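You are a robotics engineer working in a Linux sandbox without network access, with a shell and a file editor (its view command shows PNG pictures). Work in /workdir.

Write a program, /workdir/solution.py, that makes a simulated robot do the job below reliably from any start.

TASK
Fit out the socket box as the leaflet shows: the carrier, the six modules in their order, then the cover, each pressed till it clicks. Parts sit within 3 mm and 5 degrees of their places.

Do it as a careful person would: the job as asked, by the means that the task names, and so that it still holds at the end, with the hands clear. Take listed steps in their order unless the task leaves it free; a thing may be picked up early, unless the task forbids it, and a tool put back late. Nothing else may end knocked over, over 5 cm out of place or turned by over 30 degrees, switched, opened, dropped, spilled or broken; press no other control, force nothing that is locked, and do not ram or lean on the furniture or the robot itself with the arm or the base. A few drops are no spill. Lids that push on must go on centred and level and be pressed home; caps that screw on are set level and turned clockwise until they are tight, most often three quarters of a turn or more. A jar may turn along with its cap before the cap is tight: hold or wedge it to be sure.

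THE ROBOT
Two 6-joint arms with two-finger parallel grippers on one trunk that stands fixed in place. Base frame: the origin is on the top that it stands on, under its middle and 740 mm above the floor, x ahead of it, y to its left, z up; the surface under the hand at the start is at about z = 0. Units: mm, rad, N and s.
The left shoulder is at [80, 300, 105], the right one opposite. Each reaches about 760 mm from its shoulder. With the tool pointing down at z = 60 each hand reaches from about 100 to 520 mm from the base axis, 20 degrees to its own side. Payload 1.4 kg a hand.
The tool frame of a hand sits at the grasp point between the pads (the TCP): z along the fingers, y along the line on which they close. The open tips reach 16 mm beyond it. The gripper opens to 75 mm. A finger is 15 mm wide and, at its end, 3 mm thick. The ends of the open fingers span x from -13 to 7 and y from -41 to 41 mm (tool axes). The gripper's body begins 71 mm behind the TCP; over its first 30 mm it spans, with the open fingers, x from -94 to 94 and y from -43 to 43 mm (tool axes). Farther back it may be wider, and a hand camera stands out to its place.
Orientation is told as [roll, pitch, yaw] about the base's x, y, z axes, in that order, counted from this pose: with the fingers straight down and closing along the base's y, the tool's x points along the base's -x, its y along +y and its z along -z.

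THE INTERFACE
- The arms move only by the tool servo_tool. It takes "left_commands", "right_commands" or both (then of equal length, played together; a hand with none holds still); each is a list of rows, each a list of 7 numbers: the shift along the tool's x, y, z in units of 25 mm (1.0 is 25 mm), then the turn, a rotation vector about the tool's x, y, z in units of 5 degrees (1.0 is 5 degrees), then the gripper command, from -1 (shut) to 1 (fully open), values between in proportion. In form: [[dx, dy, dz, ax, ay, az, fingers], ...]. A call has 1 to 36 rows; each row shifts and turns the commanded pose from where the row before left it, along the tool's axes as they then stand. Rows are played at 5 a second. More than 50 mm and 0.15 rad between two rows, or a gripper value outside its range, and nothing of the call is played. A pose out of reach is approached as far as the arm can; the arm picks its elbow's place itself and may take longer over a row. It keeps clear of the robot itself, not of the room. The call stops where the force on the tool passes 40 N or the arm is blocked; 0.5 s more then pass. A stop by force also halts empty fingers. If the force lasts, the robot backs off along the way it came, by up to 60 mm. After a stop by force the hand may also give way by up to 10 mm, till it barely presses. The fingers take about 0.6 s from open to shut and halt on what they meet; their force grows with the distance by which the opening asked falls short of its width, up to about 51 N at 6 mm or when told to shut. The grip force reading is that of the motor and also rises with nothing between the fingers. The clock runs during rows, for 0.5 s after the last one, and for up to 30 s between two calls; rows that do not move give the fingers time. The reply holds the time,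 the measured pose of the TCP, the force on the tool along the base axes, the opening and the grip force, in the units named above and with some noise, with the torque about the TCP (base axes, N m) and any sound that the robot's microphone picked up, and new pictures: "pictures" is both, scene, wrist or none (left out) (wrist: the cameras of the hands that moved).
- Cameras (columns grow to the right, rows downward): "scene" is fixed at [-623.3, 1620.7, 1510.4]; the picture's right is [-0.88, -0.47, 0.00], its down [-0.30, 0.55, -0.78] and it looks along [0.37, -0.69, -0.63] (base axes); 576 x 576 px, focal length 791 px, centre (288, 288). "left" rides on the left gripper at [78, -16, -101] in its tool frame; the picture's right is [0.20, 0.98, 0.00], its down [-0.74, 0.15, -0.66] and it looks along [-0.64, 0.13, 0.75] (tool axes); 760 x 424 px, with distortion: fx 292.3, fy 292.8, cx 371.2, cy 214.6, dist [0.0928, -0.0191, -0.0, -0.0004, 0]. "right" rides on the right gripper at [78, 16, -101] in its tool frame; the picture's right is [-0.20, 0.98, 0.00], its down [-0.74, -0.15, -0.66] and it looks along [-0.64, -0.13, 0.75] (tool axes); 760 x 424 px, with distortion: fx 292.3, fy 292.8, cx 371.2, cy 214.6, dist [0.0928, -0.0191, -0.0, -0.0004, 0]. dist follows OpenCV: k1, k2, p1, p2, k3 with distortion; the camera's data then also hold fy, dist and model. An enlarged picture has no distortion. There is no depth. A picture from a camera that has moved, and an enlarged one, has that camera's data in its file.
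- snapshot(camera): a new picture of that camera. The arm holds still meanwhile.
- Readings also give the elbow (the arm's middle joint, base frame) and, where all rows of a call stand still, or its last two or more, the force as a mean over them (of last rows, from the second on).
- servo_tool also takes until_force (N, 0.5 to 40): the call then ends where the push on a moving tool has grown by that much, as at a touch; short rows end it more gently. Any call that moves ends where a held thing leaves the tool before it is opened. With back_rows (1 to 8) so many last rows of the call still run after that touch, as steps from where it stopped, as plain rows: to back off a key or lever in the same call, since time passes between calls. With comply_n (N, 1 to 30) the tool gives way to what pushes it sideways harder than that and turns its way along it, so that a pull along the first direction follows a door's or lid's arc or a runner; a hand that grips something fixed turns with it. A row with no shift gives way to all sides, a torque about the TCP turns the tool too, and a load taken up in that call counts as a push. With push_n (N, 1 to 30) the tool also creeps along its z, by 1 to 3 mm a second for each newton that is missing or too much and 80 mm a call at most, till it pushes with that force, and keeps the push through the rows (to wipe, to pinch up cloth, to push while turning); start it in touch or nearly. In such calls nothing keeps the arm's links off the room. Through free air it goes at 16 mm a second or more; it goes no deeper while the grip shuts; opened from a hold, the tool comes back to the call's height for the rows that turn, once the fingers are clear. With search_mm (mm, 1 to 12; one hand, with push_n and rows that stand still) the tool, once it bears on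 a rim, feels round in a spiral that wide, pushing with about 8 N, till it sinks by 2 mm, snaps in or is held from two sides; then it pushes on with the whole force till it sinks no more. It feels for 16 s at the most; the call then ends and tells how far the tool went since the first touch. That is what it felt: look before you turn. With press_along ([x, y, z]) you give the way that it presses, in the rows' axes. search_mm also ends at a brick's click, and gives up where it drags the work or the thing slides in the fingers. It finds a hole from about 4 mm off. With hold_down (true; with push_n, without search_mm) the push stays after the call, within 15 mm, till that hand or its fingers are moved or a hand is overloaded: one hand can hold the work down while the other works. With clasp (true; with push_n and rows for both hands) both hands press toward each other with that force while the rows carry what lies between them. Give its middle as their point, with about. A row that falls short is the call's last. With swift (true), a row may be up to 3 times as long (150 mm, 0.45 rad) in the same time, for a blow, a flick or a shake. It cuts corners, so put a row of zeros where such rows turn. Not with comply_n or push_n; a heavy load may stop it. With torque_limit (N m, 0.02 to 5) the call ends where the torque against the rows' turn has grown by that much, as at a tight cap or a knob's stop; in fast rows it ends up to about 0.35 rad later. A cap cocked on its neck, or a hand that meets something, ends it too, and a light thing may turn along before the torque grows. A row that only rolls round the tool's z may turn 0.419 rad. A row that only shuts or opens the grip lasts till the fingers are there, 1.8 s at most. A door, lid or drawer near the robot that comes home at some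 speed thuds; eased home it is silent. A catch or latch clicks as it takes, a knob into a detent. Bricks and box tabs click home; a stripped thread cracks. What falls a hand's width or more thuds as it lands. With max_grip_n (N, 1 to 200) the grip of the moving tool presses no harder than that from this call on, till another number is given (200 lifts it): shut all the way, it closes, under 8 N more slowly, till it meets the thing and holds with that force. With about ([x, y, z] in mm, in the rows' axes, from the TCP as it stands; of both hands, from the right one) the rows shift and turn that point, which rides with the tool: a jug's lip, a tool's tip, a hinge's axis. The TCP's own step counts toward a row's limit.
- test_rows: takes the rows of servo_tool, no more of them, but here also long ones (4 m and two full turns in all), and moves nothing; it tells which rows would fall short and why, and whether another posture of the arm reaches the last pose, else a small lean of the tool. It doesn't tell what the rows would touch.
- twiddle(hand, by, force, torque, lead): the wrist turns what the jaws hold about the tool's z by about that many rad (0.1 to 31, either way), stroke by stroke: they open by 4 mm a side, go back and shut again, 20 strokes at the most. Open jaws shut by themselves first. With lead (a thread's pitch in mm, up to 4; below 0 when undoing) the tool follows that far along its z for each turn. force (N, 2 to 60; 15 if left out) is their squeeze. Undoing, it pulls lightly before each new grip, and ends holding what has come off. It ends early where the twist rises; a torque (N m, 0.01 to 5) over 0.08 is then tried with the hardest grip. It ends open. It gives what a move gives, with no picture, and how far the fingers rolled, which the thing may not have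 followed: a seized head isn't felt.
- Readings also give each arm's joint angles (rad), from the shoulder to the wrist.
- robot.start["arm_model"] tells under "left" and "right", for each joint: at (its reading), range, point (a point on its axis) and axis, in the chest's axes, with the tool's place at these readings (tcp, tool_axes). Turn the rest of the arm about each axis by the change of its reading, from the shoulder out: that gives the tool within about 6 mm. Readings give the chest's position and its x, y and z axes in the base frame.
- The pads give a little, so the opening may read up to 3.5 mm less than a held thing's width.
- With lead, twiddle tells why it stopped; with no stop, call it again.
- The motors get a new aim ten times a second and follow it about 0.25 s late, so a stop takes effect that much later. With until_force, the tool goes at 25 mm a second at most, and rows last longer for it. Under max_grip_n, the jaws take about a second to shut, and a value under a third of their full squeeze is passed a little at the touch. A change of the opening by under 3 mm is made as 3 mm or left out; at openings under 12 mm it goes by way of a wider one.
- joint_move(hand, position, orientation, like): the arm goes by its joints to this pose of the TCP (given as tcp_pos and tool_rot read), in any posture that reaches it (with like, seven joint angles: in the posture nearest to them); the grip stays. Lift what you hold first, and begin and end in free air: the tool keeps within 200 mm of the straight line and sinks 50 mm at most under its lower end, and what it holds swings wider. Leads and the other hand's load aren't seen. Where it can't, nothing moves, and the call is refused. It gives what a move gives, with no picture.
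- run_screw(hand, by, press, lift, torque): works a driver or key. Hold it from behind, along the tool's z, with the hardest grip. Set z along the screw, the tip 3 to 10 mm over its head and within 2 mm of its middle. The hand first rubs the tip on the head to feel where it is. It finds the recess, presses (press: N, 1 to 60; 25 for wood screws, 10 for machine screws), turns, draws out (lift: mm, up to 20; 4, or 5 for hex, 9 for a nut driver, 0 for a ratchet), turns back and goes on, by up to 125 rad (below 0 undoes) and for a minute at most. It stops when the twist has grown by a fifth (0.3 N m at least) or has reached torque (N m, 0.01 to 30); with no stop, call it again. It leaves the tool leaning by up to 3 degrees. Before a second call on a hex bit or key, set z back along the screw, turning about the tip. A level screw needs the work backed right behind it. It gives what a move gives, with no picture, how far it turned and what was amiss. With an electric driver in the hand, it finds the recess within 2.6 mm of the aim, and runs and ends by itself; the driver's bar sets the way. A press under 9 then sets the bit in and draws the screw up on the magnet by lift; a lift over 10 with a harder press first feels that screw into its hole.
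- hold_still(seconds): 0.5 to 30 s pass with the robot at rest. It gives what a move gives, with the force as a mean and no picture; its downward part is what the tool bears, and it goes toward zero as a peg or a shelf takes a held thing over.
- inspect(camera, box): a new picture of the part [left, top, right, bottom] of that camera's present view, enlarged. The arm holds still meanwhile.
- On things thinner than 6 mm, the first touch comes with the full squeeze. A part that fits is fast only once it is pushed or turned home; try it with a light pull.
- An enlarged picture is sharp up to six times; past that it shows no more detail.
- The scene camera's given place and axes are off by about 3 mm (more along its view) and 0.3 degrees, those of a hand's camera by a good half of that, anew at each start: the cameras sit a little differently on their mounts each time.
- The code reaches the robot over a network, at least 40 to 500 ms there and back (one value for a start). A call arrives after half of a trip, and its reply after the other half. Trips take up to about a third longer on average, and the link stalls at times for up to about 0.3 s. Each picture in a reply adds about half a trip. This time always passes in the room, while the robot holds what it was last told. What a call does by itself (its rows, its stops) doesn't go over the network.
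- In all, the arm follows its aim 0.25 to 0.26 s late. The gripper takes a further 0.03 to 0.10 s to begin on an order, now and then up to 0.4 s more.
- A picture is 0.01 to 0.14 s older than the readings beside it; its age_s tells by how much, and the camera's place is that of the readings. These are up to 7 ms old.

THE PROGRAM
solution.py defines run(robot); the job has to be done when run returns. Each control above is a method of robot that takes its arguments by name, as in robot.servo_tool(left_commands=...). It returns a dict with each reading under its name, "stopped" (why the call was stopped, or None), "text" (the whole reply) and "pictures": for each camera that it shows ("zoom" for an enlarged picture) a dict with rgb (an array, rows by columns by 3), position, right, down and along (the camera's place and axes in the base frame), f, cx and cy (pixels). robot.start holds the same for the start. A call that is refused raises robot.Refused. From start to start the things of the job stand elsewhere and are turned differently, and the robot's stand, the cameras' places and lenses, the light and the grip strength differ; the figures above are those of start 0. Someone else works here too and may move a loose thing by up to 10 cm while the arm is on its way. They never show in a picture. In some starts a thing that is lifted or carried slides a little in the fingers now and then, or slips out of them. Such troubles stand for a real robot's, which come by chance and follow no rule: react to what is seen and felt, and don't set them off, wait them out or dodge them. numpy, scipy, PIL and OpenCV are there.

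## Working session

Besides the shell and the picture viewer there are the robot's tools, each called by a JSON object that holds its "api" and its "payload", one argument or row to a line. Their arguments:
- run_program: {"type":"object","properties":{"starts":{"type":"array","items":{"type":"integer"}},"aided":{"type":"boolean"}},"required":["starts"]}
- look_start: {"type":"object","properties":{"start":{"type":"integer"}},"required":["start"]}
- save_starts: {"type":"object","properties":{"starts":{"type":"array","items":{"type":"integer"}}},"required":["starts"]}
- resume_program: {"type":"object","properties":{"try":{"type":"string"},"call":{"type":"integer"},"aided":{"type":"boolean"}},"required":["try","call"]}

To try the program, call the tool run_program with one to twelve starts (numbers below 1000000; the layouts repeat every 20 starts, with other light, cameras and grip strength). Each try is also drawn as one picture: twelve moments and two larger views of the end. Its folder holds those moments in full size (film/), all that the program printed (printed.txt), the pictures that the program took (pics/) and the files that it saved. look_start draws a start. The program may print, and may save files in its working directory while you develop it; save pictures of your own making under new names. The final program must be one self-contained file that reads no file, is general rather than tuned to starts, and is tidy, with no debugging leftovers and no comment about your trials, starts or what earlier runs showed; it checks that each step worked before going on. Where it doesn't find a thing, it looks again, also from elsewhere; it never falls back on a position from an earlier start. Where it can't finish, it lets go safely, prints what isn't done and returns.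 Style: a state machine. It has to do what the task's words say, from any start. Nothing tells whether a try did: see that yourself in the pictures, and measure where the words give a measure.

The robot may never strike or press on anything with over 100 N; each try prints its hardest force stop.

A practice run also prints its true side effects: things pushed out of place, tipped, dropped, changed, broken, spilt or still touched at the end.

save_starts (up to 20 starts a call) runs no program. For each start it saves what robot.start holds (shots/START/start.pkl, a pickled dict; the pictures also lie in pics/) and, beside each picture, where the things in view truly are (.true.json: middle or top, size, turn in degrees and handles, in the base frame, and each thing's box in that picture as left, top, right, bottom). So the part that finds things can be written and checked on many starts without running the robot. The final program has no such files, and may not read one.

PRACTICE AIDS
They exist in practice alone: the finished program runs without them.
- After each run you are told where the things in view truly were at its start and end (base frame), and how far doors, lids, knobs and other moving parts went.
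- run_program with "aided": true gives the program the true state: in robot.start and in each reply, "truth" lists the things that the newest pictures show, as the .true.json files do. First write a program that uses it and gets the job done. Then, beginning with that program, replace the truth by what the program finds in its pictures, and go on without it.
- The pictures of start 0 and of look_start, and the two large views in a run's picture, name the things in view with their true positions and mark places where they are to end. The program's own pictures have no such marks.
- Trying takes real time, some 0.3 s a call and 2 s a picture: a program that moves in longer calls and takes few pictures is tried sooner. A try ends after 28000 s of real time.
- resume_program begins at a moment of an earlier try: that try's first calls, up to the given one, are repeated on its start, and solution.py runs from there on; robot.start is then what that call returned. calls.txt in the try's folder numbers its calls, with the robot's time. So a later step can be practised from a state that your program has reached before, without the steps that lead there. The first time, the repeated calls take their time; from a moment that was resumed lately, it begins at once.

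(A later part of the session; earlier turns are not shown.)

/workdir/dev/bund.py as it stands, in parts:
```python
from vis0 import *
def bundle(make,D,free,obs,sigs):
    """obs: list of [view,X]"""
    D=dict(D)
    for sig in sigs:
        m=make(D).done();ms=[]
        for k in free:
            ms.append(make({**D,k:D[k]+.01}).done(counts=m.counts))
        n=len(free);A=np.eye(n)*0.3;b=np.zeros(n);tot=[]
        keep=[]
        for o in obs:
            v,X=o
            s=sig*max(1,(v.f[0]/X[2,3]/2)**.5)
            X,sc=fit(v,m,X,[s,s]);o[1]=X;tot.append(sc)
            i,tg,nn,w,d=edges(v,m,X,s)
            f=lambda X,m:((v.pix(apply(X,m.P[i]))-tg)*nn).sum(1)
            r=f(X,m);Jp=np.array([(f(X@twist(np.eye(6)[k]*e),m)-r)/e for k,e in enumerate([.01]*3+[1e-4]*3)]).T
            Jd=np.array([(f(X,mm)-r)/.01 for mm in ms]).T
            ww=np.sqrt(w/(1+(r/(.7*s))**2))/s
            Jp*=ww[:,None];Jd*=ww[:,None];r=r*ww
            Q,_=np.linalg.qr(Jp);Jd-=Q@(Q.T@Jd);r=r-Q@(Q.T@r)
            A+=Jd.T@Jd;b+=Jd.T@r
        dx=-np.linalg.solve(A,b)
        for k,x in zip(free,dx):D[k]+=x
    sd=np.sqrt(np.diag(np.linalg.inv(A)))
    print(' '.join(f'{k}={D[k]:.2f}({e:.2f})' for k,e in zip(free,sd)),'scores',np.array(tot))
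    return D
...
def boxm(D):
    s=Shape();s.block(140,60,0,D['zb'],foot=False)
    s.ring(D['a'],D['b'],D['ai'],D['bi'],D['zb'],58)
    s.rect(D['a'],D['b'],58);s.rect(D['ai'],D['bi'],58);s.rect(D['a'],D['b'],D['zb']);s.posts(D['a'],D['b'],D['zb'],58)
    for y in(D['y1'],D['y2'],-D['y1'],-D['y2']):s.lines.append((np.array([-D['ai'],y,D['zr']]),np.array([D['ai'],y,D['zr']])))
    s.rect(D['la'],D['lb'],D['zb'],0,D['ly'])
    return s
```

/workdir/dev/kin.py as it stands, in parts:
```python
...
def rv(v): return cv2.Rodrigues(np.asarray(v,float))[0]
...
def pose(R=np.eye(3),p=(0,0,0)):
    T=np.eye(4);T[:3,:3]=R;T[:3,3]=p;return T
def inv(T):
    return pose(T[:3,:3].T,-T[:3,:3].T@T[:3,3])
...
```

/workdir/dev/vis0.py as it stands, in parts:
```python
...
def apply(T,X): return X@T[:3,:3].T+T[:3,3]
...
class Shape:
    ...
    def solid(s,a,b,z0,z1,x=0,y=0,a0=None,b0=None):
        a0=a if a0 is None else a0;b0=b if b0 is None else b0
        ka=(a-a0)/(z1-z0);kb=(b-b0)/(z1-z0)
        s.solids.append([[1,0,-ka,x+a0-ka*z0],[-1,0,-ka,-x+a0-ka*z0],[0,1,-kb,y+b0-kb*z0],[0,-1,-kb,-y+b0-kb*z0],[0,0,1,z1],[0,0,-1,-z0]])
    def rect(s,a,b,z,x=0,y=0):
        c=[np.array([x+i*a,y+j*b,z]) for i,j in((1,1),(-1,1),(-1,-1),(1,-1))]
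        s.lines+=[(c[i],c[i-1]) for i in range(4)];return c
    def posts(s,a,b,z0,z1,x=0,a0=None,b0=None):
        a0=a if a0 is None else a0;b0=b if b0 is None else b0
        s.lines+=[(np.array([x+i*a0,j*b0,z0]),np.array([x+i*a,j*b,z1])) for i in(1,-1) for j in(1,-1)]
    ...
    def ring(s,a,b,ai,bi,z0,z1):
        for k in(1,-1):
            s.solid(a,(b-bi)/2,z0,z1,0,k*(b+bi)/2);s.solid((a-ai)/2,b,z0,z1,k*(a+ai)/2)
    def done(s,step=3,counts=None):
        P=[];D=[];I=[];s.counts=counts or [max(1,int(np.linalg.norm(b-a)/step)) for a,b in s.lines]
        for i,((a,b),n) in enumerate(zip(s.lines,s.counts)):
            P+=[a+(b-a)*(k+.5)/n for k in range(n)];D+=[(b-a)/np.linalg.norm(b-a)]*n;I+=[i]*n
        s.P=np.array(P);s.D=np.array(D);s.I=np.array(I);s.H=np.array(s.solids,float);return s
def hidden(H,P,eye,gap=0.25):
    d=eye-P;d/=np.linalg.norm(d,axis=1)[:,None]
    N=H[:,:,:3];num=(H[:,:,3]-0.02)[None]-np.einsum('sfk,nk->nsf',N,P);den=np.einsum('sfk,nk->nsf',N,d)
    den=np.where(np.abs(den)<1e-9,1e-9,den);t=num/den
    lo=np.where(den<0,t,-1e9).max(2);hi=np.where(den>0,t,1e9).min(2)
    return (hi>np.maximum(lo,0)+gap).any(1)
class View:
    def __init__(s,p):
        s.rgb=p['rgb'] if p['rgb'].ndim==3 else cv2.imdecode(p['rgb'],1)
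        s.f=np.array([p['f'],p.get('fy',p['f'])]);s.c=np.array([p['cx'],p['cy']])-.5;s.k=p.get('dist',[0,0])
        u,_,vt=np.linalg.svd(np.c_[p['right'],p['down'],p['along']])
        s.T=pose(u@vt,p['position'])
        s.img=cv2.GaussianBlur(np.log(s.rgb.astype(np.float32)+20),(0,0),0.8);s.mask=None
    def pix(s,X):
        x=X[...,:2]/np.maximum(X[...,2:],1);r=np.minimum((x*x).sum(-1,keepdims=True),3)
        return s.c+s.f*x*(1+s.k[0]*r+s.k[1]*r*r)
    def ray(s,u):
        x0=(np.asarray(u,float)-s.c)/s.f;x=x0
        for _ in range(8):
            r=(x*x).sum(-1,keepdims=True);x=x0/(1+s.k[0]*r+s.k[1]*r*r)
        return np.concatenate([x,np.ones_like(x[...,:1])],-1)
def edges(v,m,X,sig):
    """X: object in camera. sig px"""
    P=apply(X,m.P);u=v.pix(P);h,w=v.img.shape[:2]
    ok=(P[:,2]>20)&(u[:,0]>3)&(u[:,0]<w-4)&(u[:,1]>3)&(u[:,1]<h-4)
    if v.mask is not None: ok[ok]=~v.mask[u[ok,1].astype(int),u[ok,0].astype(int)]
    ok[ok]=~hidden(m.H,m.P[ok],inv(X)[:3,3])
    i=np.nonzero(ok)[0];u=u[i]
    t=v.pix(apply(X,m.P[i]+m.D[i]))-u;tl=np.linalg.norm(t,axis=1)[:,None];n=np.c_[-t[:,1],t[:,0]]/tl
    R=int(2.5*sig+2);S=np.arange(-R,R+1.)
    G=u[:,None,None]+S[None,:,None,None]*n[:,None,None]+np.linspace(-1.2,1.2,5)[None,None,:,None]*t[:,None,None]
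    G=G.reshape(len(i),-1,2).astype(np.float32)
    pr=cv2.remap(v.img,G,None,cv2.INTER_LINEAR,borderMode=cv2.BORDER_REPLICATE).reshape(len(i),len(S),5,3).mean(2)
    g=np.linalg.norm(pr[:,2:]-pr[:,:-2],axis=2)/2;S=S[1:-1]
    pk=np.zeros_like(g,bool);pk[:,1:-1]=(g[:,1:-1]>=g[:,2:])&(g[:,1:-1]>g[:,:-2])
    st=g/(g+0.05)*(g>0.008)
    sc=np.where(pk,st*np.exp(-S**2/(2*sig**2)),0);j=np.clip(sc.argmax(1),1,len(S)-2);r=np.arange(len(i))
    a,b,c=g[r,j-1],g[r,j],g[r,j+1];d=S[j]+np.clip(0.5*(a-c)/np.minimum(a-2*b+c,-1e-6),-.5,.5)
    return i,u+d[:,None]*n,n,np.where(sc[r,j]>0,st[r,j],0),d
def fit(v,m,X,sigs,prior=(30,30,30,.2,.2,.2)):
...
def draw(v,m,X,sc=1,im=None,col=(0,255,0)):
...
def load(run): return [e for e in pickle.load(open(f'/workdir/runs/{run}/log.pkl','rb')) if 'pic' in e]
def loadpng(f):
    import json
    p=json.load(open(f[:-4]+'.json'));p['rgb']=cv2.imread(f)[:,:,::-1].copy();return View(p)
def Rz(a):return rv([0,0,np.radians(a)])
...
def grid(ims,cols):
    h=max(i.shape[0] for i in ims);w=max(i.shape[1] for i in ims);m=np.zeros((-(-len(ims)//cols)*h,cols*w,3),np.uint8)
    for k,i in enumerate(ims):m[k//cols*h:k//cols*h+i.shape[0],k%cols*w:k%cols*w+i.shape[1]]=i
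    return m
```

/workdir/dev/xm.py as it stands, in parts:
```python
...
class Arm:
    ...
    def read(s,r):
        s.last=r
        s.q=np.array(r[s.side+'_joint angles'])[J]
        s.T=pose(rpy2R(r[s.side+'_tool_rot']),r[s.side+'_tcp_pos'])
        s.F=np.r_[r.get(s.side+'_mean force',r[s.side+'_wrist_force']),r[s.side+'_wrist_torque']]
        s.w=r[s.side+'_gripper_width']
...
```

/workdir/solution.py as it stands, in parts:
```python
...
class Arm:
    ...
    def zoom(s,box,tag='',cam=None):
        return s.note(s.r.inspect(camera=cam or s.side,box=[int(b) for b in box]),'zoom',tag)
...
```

```bash
cd /workdir; cat > dev/guard.py <<'E'
import faulthandler as _fh, os as _os
_os.environ['OMP_NUM_THREADS']=_os.environ['OPENBLAS_NUM_THREADS']='1'
_fh.dump_traceback_later(600,exit=True)
E
cat > build.sh <<'E'
#!/bin/bash
cd /workdir/dev; cat guard.py "$@" > ../solution.py
E
cat >> dev/bund.py <<'E'
import glob,json
LAY=[0,1,2,6,7,9,11,12,13,19]
def truth(s):
    T={}
    for c in('scene','left','right'):
        for t in json.load(open(f'/workdir/shots/{s%20}/pics/000_{c}.true.json'))['things']:
            n=t['name'];T[n.split()[-1] if n in('socket box','socket strip leaflet') else n.split()[1]+'board' if 'board' in n else n.split()[0]]=t
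    return T
def szooms(s): return dict(zip(['box','carrier','cover','board','leaflet'],sorted(glob.glob(f'/workdir/runs/008_start{s}/pics/*zoom.png'))))
E
cat > /tmp/t.py <<'E'
import sys;sys.path.insert(0,'/workdir/dev')
from bund import *
ims=[]
for s in LAY:
    z=szooms(s);print(s,len(z))
    ims.append(cv2.resize(cv2.imread(z['leaflet']),None,fx=.66,fy=.66,interpolation=cv2.INTER_AREA))
ims+=[cv2.resize(cv2.imread(szooms(s)['cover']),None,fx=.66,fy=.66,interpolation=cv2.INTER_AREA) for s in(13,9)]
cv2.imwrite('/tmp/a.png',grid(ims,4))
E
python3 /tmp/t.py | tr '\n' ' '
```

```text
0 5 1 5 2 5 6 5 7 5 9 5 11 5 12 5 13 5 19 5 
```

View /tmp/a.png

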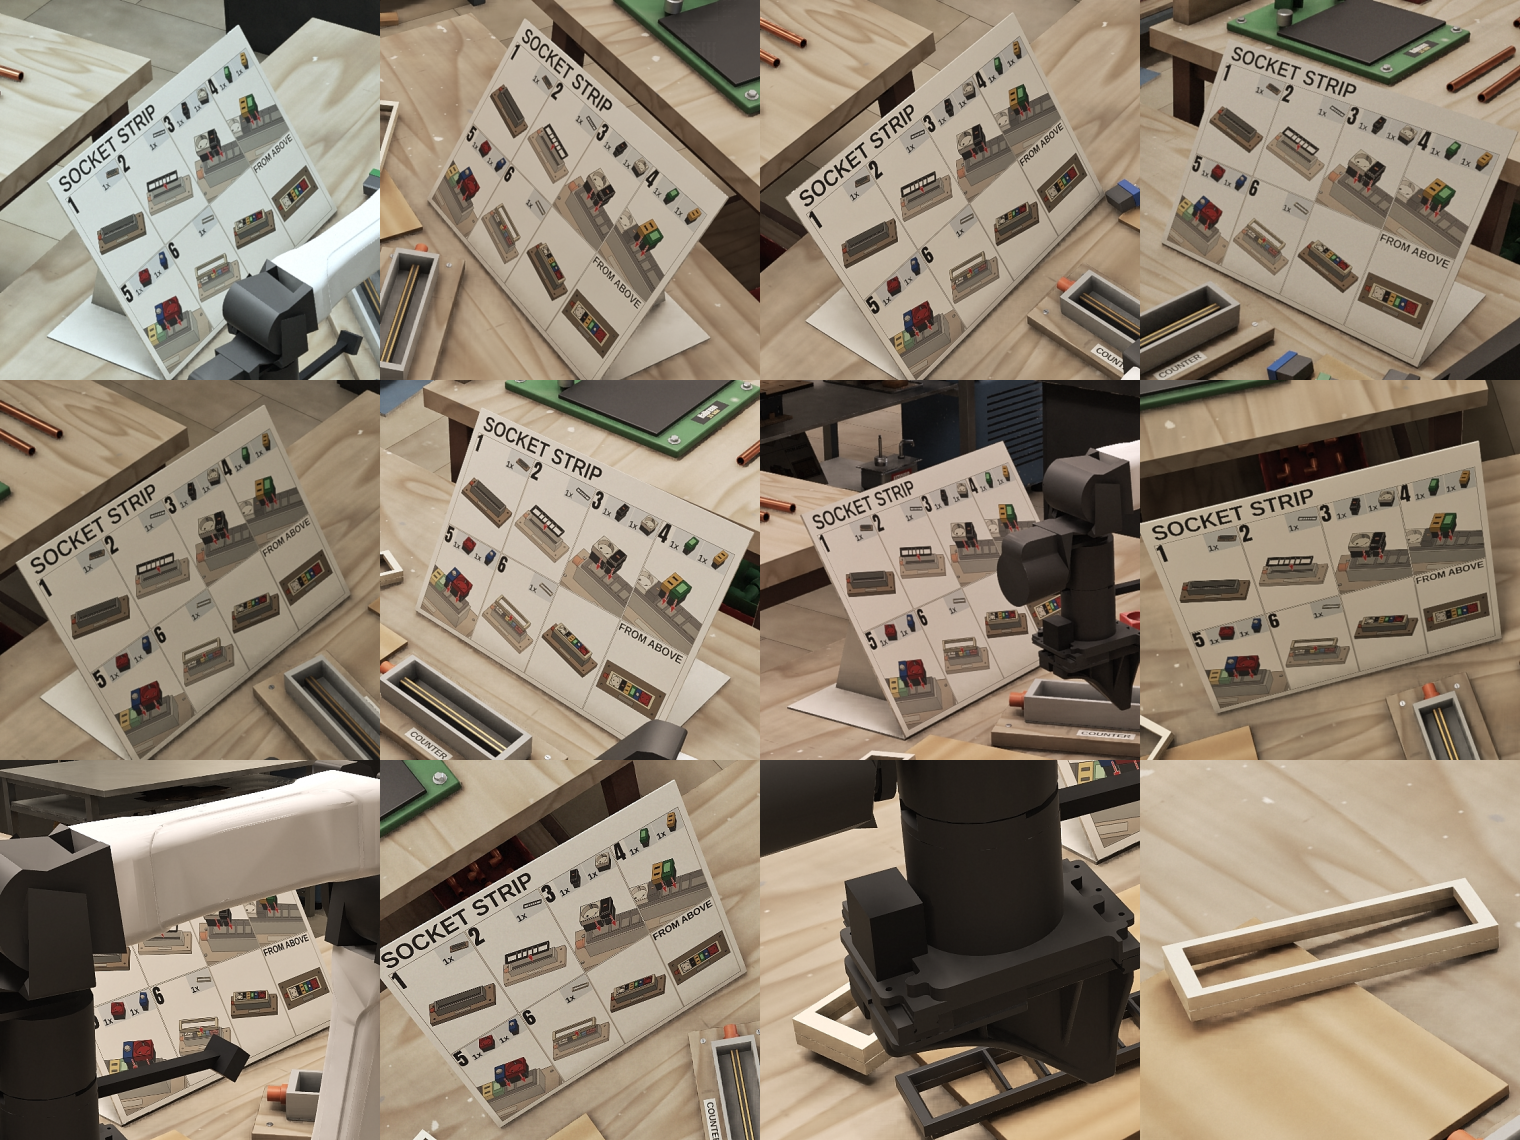

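```bash
cd /workdir; cat >> dev/bund.py <<'E'
def slide(v,m,X,rng=16,step=2):
    # best image-plane shift by edge energy
    best=None;z=X[2,3]/v.f[0]
    g=sum(cv2.Sobel(v.img,-1,*d)**2 for d in((1,0),(0,1))).sum(2)**.5/8;g=g/(g+.05)
    ok=~hidden(m.H,m.P,inv(X)[:3,3]);u=v.pix(apply(X,m.P[ok]));h,w=g.shape
    n=int(rng/z)
    for dx in range(-n,n+1,step):
        for dy in range(-n,n+1,step):
            s=g[np.clip(u[:,1]+dy,0,h-1).astype(int),np.clip(u[:,0]+dx,0,w-1).astype(int)].mean()
            if best is None or s>best[0]:best=(s,dx,dy)
    X=X.copy();X[:2,3]+=np.array(best[1:])*z;return X
TIGHT=(3,3,3,.003,.003,.01)
E
sed -i 's/def bundle(make,D,free,obs,sigs):/def bundle(make,D,free,obs,sigs,prior=(30,30,30,.2,.2,.2)):/; s/X,sc=fit(v,m,X,\[s,s\]);/X,sc=fit(v,m,X,[s,s],prior);/; s/            Q,_=np.linalg.qr(Jp);/            Jp=np.vstack([Jp,np.diag(1\/np.array(prior))]);Jd=np.vstack([Jd,np.zeros((6,n))]);r=np.r_[r,np.zeros(6)]\n            Q,_=np.linalg.qr(Jp);/' dev/bund.py
cat > /tmp/t.py <<'E'
import sys;sys.path.insert(0,'/workdir/dev')
from bund import *
D=dict(zb=16,a=104,b=29,ai=94.7,bi=23.7,y1=2.2,y2=5.5,zr=30,la=35,lb=8,ly=-46)
m=boxm(D).done();obs=[]
for s in LAY:
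    t=truth(s)['box'];B=pose(Rz(t['yaw']),t['centre'][:2]+[0]);v=loadpng(szooms(s)['box'])
    obs.append([v,fit(v,m,slide(v,m,inv(v.T)@B,25),[3,2],TIGHT)[0]])
D=bundle(boxm,D,list(D),obs,[4,4,3,3,2,2,1.5,1.5,1,1,1],TIGHT);m=boxm(D).done()
cv2.imwrite('/tmp/a.png',grid([draw(obs[i][0],m,obs[i][1],1.3) for i in(1,3,6,7)],2))
E
time python3 /tmp/t.py
```

```text
zb=15.85(0.07) a=104.90(0.05) b=30.01(0.03) ai=95.30(0.06) bi=24.57(0.03) y1=2.07(0.04) y2=5.98(0.03) zr=29.85(0.08) la=35.28(0.21) lb=8.59(0.07) ly=-45.71(0.07) scores [0.27 0.42 0.32 0.59 0.42 0.47 0.21 0.66 0.31 0.72]
real	0m4.125s
user	0m4.222s
sys	0m0.080s
```

View /tmp/a.png

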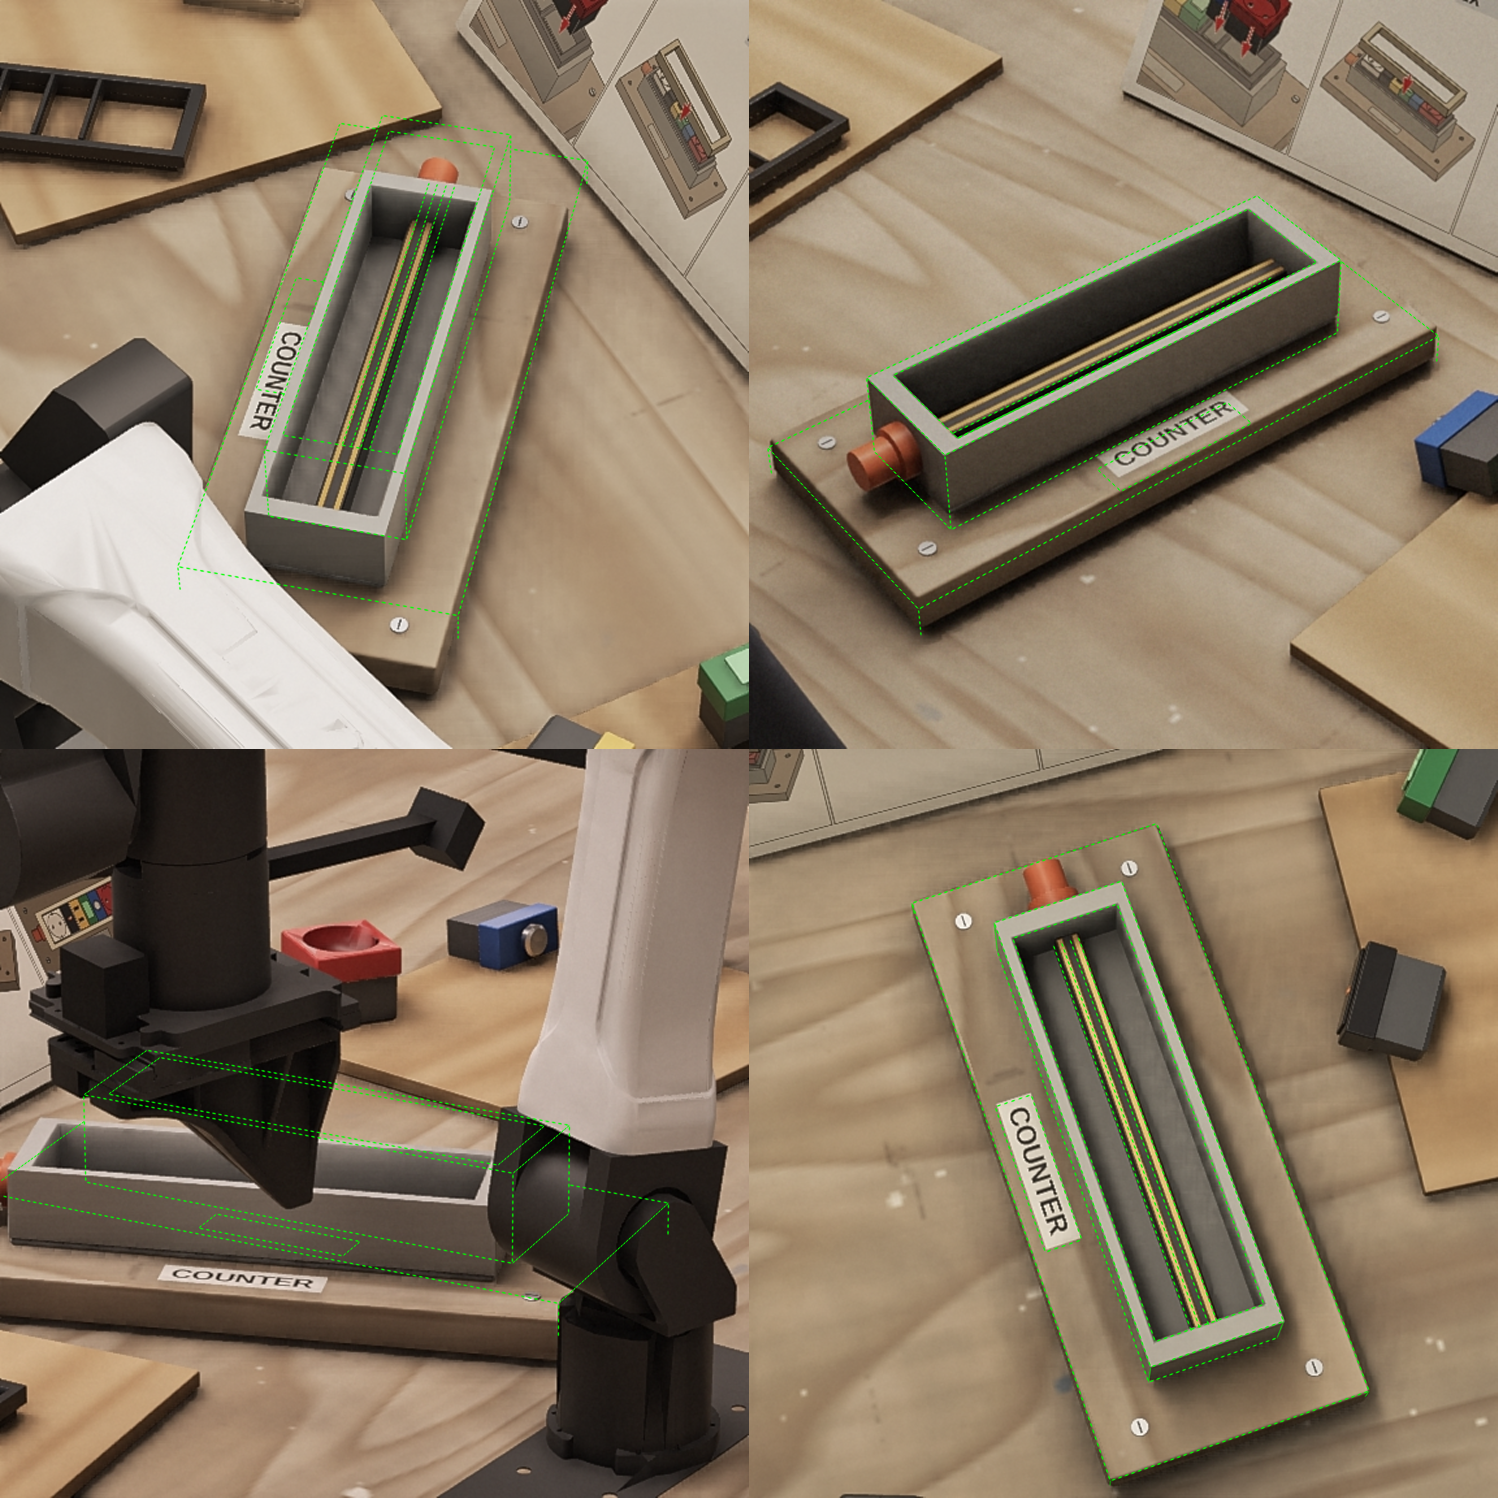

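```bash
cd /workdir; cat >> dev/bund.py <<'E'
def omap(v,blur=1.5,eps=.03):
    gx=cv2.Sobel(v.img,-1,1,0)/8;gy=cv2.Sobel(v.img,-1,0,1)/8
    a=(gx*gx).sum(2);b=(gy*gy).sum(2);c=(gx*gy).sum(2)
    o=np.dstack([a-b,2*c])/(a+b+eps**2)[:,:,None]
    if v.mask is not None:o[v.mask]=0
    return cv2.GaussianBlur(o,(0,0),blur)
def slide(v,m,X,rng=16,step=1,o=None,full=False):
    z=X[2,3]/v.f[0];o=omap(v) if o is None else o
    ok=~hidden(m.H,m.P,inv(X)[:3,3])&(apply(X,m.P)[:,2]>30);u=v.pix(apply(X,m.P[ok]));t=v.pix(apply(X,m.P[ok]+m.D[ok]))-u
    a=2*np.arctan2(t[:,0],-t[:,1]);n=int(rng/z);h,w=o.shape[:2]
    O=np.pad(o,((2*n,2*n),(2*n,2*n),(0,0)));S=np.zeros((2*n+1,2*n+1),np.float32)
    for (x,y),c,s in zip(np.round(u).astype(int),np.cos(a),np.sin(a)):
        if -n<=x<w+n and -n<=y<h+n:
            b=O[y+n:y+3*n+1,x+n:x+3*n+1];S+=b[...,0]*c+b[...,1]*s
    dy,dx=np.unravel_index(S.argmax(),S.shape)
    r0=X[:3,3]/np.linalg.norm(X[:3,3]);r1=v.ray(v.pix(X[:3,3])+[dx-n,dy-n]);r1/=np.linalg.norm(r1)
    X=pose(rv(np.cross(r0,r1)))@X
    return (X,S.max()/len(u)) if full else X
def carm(D):
    s=Shape();s.ring(D['a'],D['b'],D['ai'],D['bi'],D['zf'],14);s.ring(D['sa'],D['sb'],D['ai'],D['bi'],0,D['zf'])
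    s.rect(D['a'],D['b'],14);s.rect(D['a'],D['b'],D['zf']);s.posts(D['a'],D['b'],D['zf'],14);s.rect(D['ai'],D['bi'],14);s.rect(D['ai'],D['bi'],0)
    s.rect(D['sa'],D['sb'],0)
    for k in range(-2,3):
        x=k*D['p'];s.solid(D['r'],D['bi'],D['zr'],D['zt'],x)
        for sx in(1,-1):
            for z in(D['zr'],D['zt']):s.lines.append((np.array([x+sx*D['r'],-D['bi'],z]),np.array([x+sx*D['r'],D['bi'],z])))
    return s
def covm(D):
    s=Shape();s.ring(D['a'],D['b'],D['ai'],D['bi'],D['zf'],19);s.ring(D['a'],D['b'],D['sa'],D['sb'],0,D['zf'])
    s.rect(D['a'],D['b'],19);s.rect(D['a'],D['b'],0);s.posts(D['a'],D['b'],0,19);s.rect(D['ai'],D['bi'],19);s.rect(D['ai'],D['bi'],D['zf']);s.rect(D['sa'],D['sb'],0)
    return s
E
cat > /tmp/t.py <<'E'
import sys;sys.path.insert(0,'/workdir/dev')
from bund import *
D=dict(zb=16,a=105,b=30,ai=95.3,bi=24.5,y1=2.2,y2=5.5,zr=37,la=35,lb=8.5,ly=-46)
m=boxm(D).done();obs=[]
for s in LAY:
    t=truth(s)['box'];B=pose(Rz(t['yaw']),t['centre'][:2]+[0]);v=loadpng(szooms(s)['box'])
    obs.append([v,fit(v,m,slide(v,m,inv(v.T)@B,30),[3,2],TIGHT)[0]])
D=bundle(boxm,D,list(D),obs,[3,3,2,2,1.5,1.5,1,1,1],TIGHT);m=boxm(D).done()
ims=[]
for name,mk,D,h in[('carrier',carm,dict(a=98.5,b=26,ai=91,bi=21.2,zf=7,sa=94.8,sb=24,p=23,r=1.4,zr=7,zt=14),7),('cover',covm,dict(a=105,b=30,ai=93.5,bi=23.5,zf=10,sa=99,sb=26.5),9.5)]:
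    m=mk(D).done();obs=[]
    for s in LAY:
        t=truth(s)[name]
        if t['tilt']>1 or (name=='cover' and s==13):continue
        B=pose(Rz(t['yaw']),t['centre'][:2]+[9]);v=loadpng(szooms(s)[name])
        obs.append([v,fit(v,m,slide(v,m,inv(v.T)@B,30),[3,2],TIGHT)[0]])
    D=bundle(mk,D,list(D),obs,[3,3,2,2,1.5,1.5,1,1,1],TIGHT);m=mk(D).done()
    for i in (1,3):
        v,X=obs[i];c=v.pix(X[:3,3]).astype(int)
        a=draw(v,m,X,2.5);b=cv2.resize(v.rgb[:,:,::-1],None,fx=2.5,fy=2.5,interpolation=cv2.INTER_CUBIC)
        if name=='carrier':b=(255*(b/255.)**.55).astype(np.uint8)
        c=(v.pix(apply(X,np.array([60,0,10.])))*2.5).astype(int);c=np.clip(c,[375,200],[1065,1240])
        ims+=[x[c[1]-200:c[1]+200,c[0]-375:c[0]+375] for x in(a,b)]
cv2.imwrite('/tmp/a.png',grid(ims,2))
E
time python3 /tmp/t.py
```

```text
zb=16.63(0.07) a=105.24(0.05) b=30.19(0.02) ai=95.61(0.06) bi=24.83(0.03) y1=2.43(0.03) y2=4.84(0.03) zr=38.88(0.07) la=34.18(0.16) lb=8.36(0.06) ly=-45.60(0.06) scores [0.34 0.64 0.39 0.51 0.53 0.49 0.21 0.76 0.39 0.8 ]
a=98.11(0.10) b=25.70(0.04) ai=91.79(0.10) bi=21.48(0.04) zf=6.39(0.05) sa=92.79(0.23) sb=25.44(0.07) p=23.47(0.03) r=1.03(0.02) zr=5.70(0.08) zt=14.32(0.06) scores [0.71 0.75 0.28 0.65 0.19 0.76 0.62]
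a=105.05(0.11) b=29.97(0.03) ai=93.52(0.10) bi=23.29(0.03) zf=11.31(0.09) sa=101.46(0.25) sb=27.71(0.07) scores [0.48 0.81 0.8  0.37 0.7  0.85]
real	0m6.997s
user	0m7.012s
sys	0m0.164s
```

View /tmp/a.png

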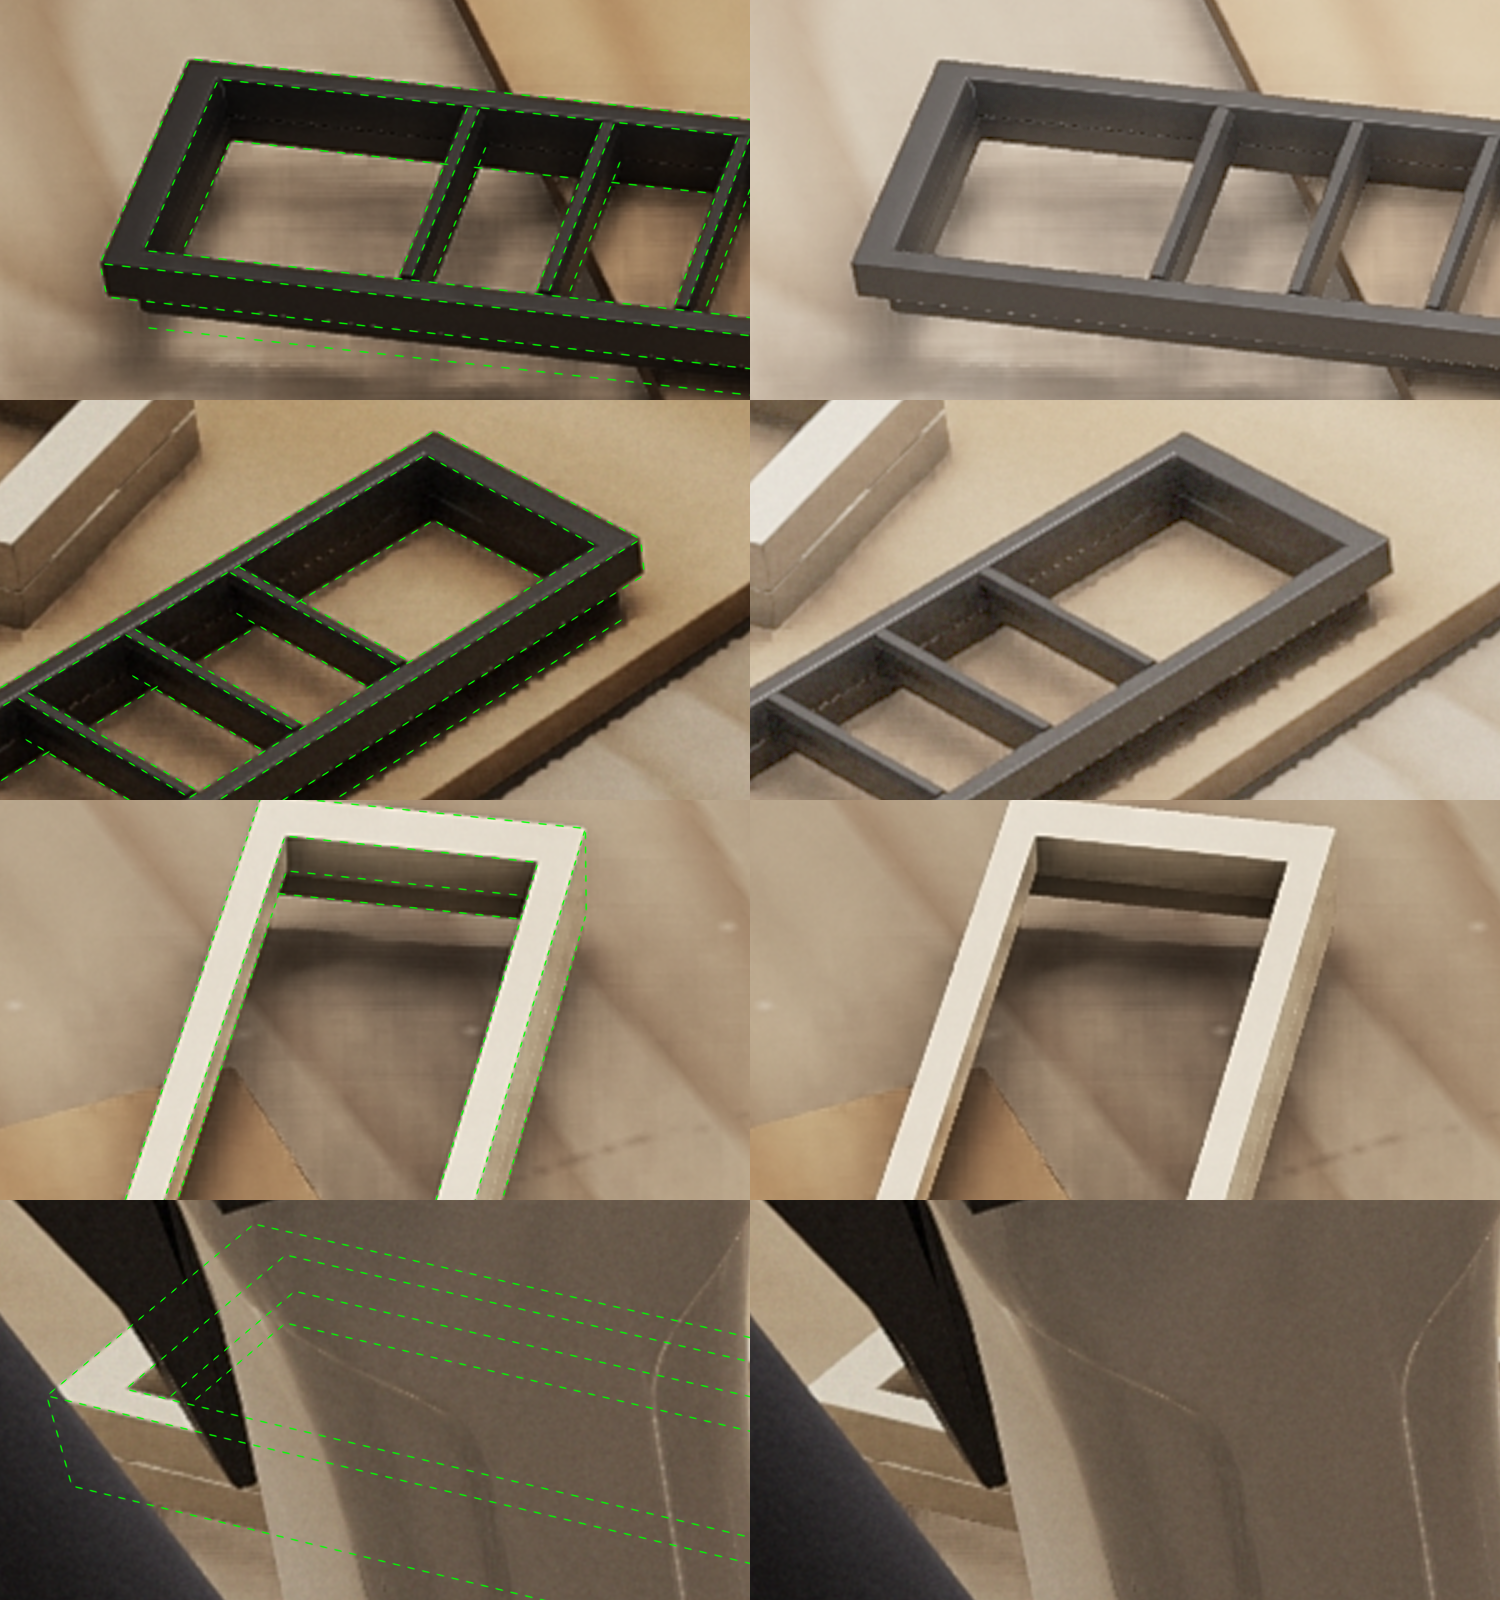

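```bash
cd /workdir; python3 - <<'E'
import re
s=open('dev/vis0.py').read()
s=s.replace("s.img=cv2.GaussianBlur(np.log(s.rgb.astype(np.float32)+20),(0,0),0.8);","s.lin=cv2.GaussianBlur(s.rgb.astype(np.float32),(0,0),0.7);s.img=np.log(s.lin+20);")
s=s.replace("pr=cv2.remap(v.img,","pr=cv2.remap(v.lin,")
s=s.replace("    st=g/(g+0.05)*(g>0.008)\n","    gn=g/(pr[:,1:-1].mean(2)+20);st=gn/(gn+0.05)*(gn>0.008)\n")
open('dev/vis0.py','w').write(s)
E
cat > /tmp/t.py <<'E'
import sys;sys.path.insert(0,'/workdir/dev')
from bund import *
D=dict(zb=16,a=105,b=30,ai=95.6,bi=24.8,y1=2.5,y2=5,zr=39,la=34,lb=8.4,ly=-45.6)
m=boxm(D).done(4);ALL=[];obs=[]
def shutmask(v,side):
    pl=np.array([(130,424),(150,365),(255,355),(265,290),(360,160),(385,160),(500,290),(520,355),(610,365),(620,424)])
    if side=='left':pl=np.c_[745-pl[:,0],pl[:,1]]
    k=np.zeros(v.rgb.shape[:2],np.uint8);cv2.fillPoly(k,[pl],1);v.mask=k>0;return v
for s in(6,12,13):
    t=truth(s)['box'];B=pose(Rz(t['yaw']),t['centre'][:2]+[0])
    for e in load(f'008_start{s}'):
        if e['tag']!='cal':continue
        v=shutmask(View(e['pic']),e['side']);X0=inv(v.T)@B;o=omap(v,2);c=[]
        for a in(-4,-2,0,2,4):
            for sc in(.95,1,1.05):
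                X=X0@pose(Rz(a));X[:3,3]*=sc;c.append(slide(v,m,X,28,o=o,full=True))
        c.sort(key=lambda x:-x[1])
        X,sc=max([fit(v,m,x[0],[4,3,2,1.5,1]) for x in c[:5]],key=lambda x:x[1])
        obs.append([v,X]);ALL.append(dict(s=s,side=e['side'],q=e['q'],qc=e['qc'],T=e['T'],cam=v.T,X=X,B=B,sc=sc))
good=[o for o,a in zip(obs,ALL) if a['sc']>.4]
D=bundle(boxm,D,list(D),good,[1.5,1,1,1]);m=boxm(D).done()
for o,a in zip(obs,ALL):a['X'],a['sc']=fit(o[0],m,o[1],[1.5,1,1])
pickle.dump(ALL,open('/tmp/boxfits.pkl','wb'))
cv2.imwrite('/tmp/a.png',grid([draw(obs[i][0],m,obs[i][1]) for i in(1,12,20,30,40,50)],2))
E
time python3 /tmp/t.py
```

```text
zb=16.91(0.08) a=104.90(0.06) b=29.83(0.02) ai=95.21(0.06) bi=24.64(0.02) y1=2.19(0.01) y2=4.89(0.01) zr=40.66(0.03) la=33.52(0.11) lb=8.42(0.03) ly=-45.49(0.03) scores [0.76 0.74 0.68 0.77 0.76 0.74 0.61 0.7  0.79 0.64 0.48 0.63 0.56 0.54 0.7  0.54 0.79 0.65 0.64 0.66 0.71 0.48 0.68 0.71 0.73 0.68 0.72 0.75 0.41 0.55 0.78 0.67 0.63
 0.42 0.49 0.73 0.69 0.81 0.69 0.69 0.71 0.7  0.72 0.69 0.72 0.65 0.71 0.58 0.63 0.64 0.77 0.71 0.69]
real	0m20.030s
user	0m19.903s
sys	0m0.316s
```

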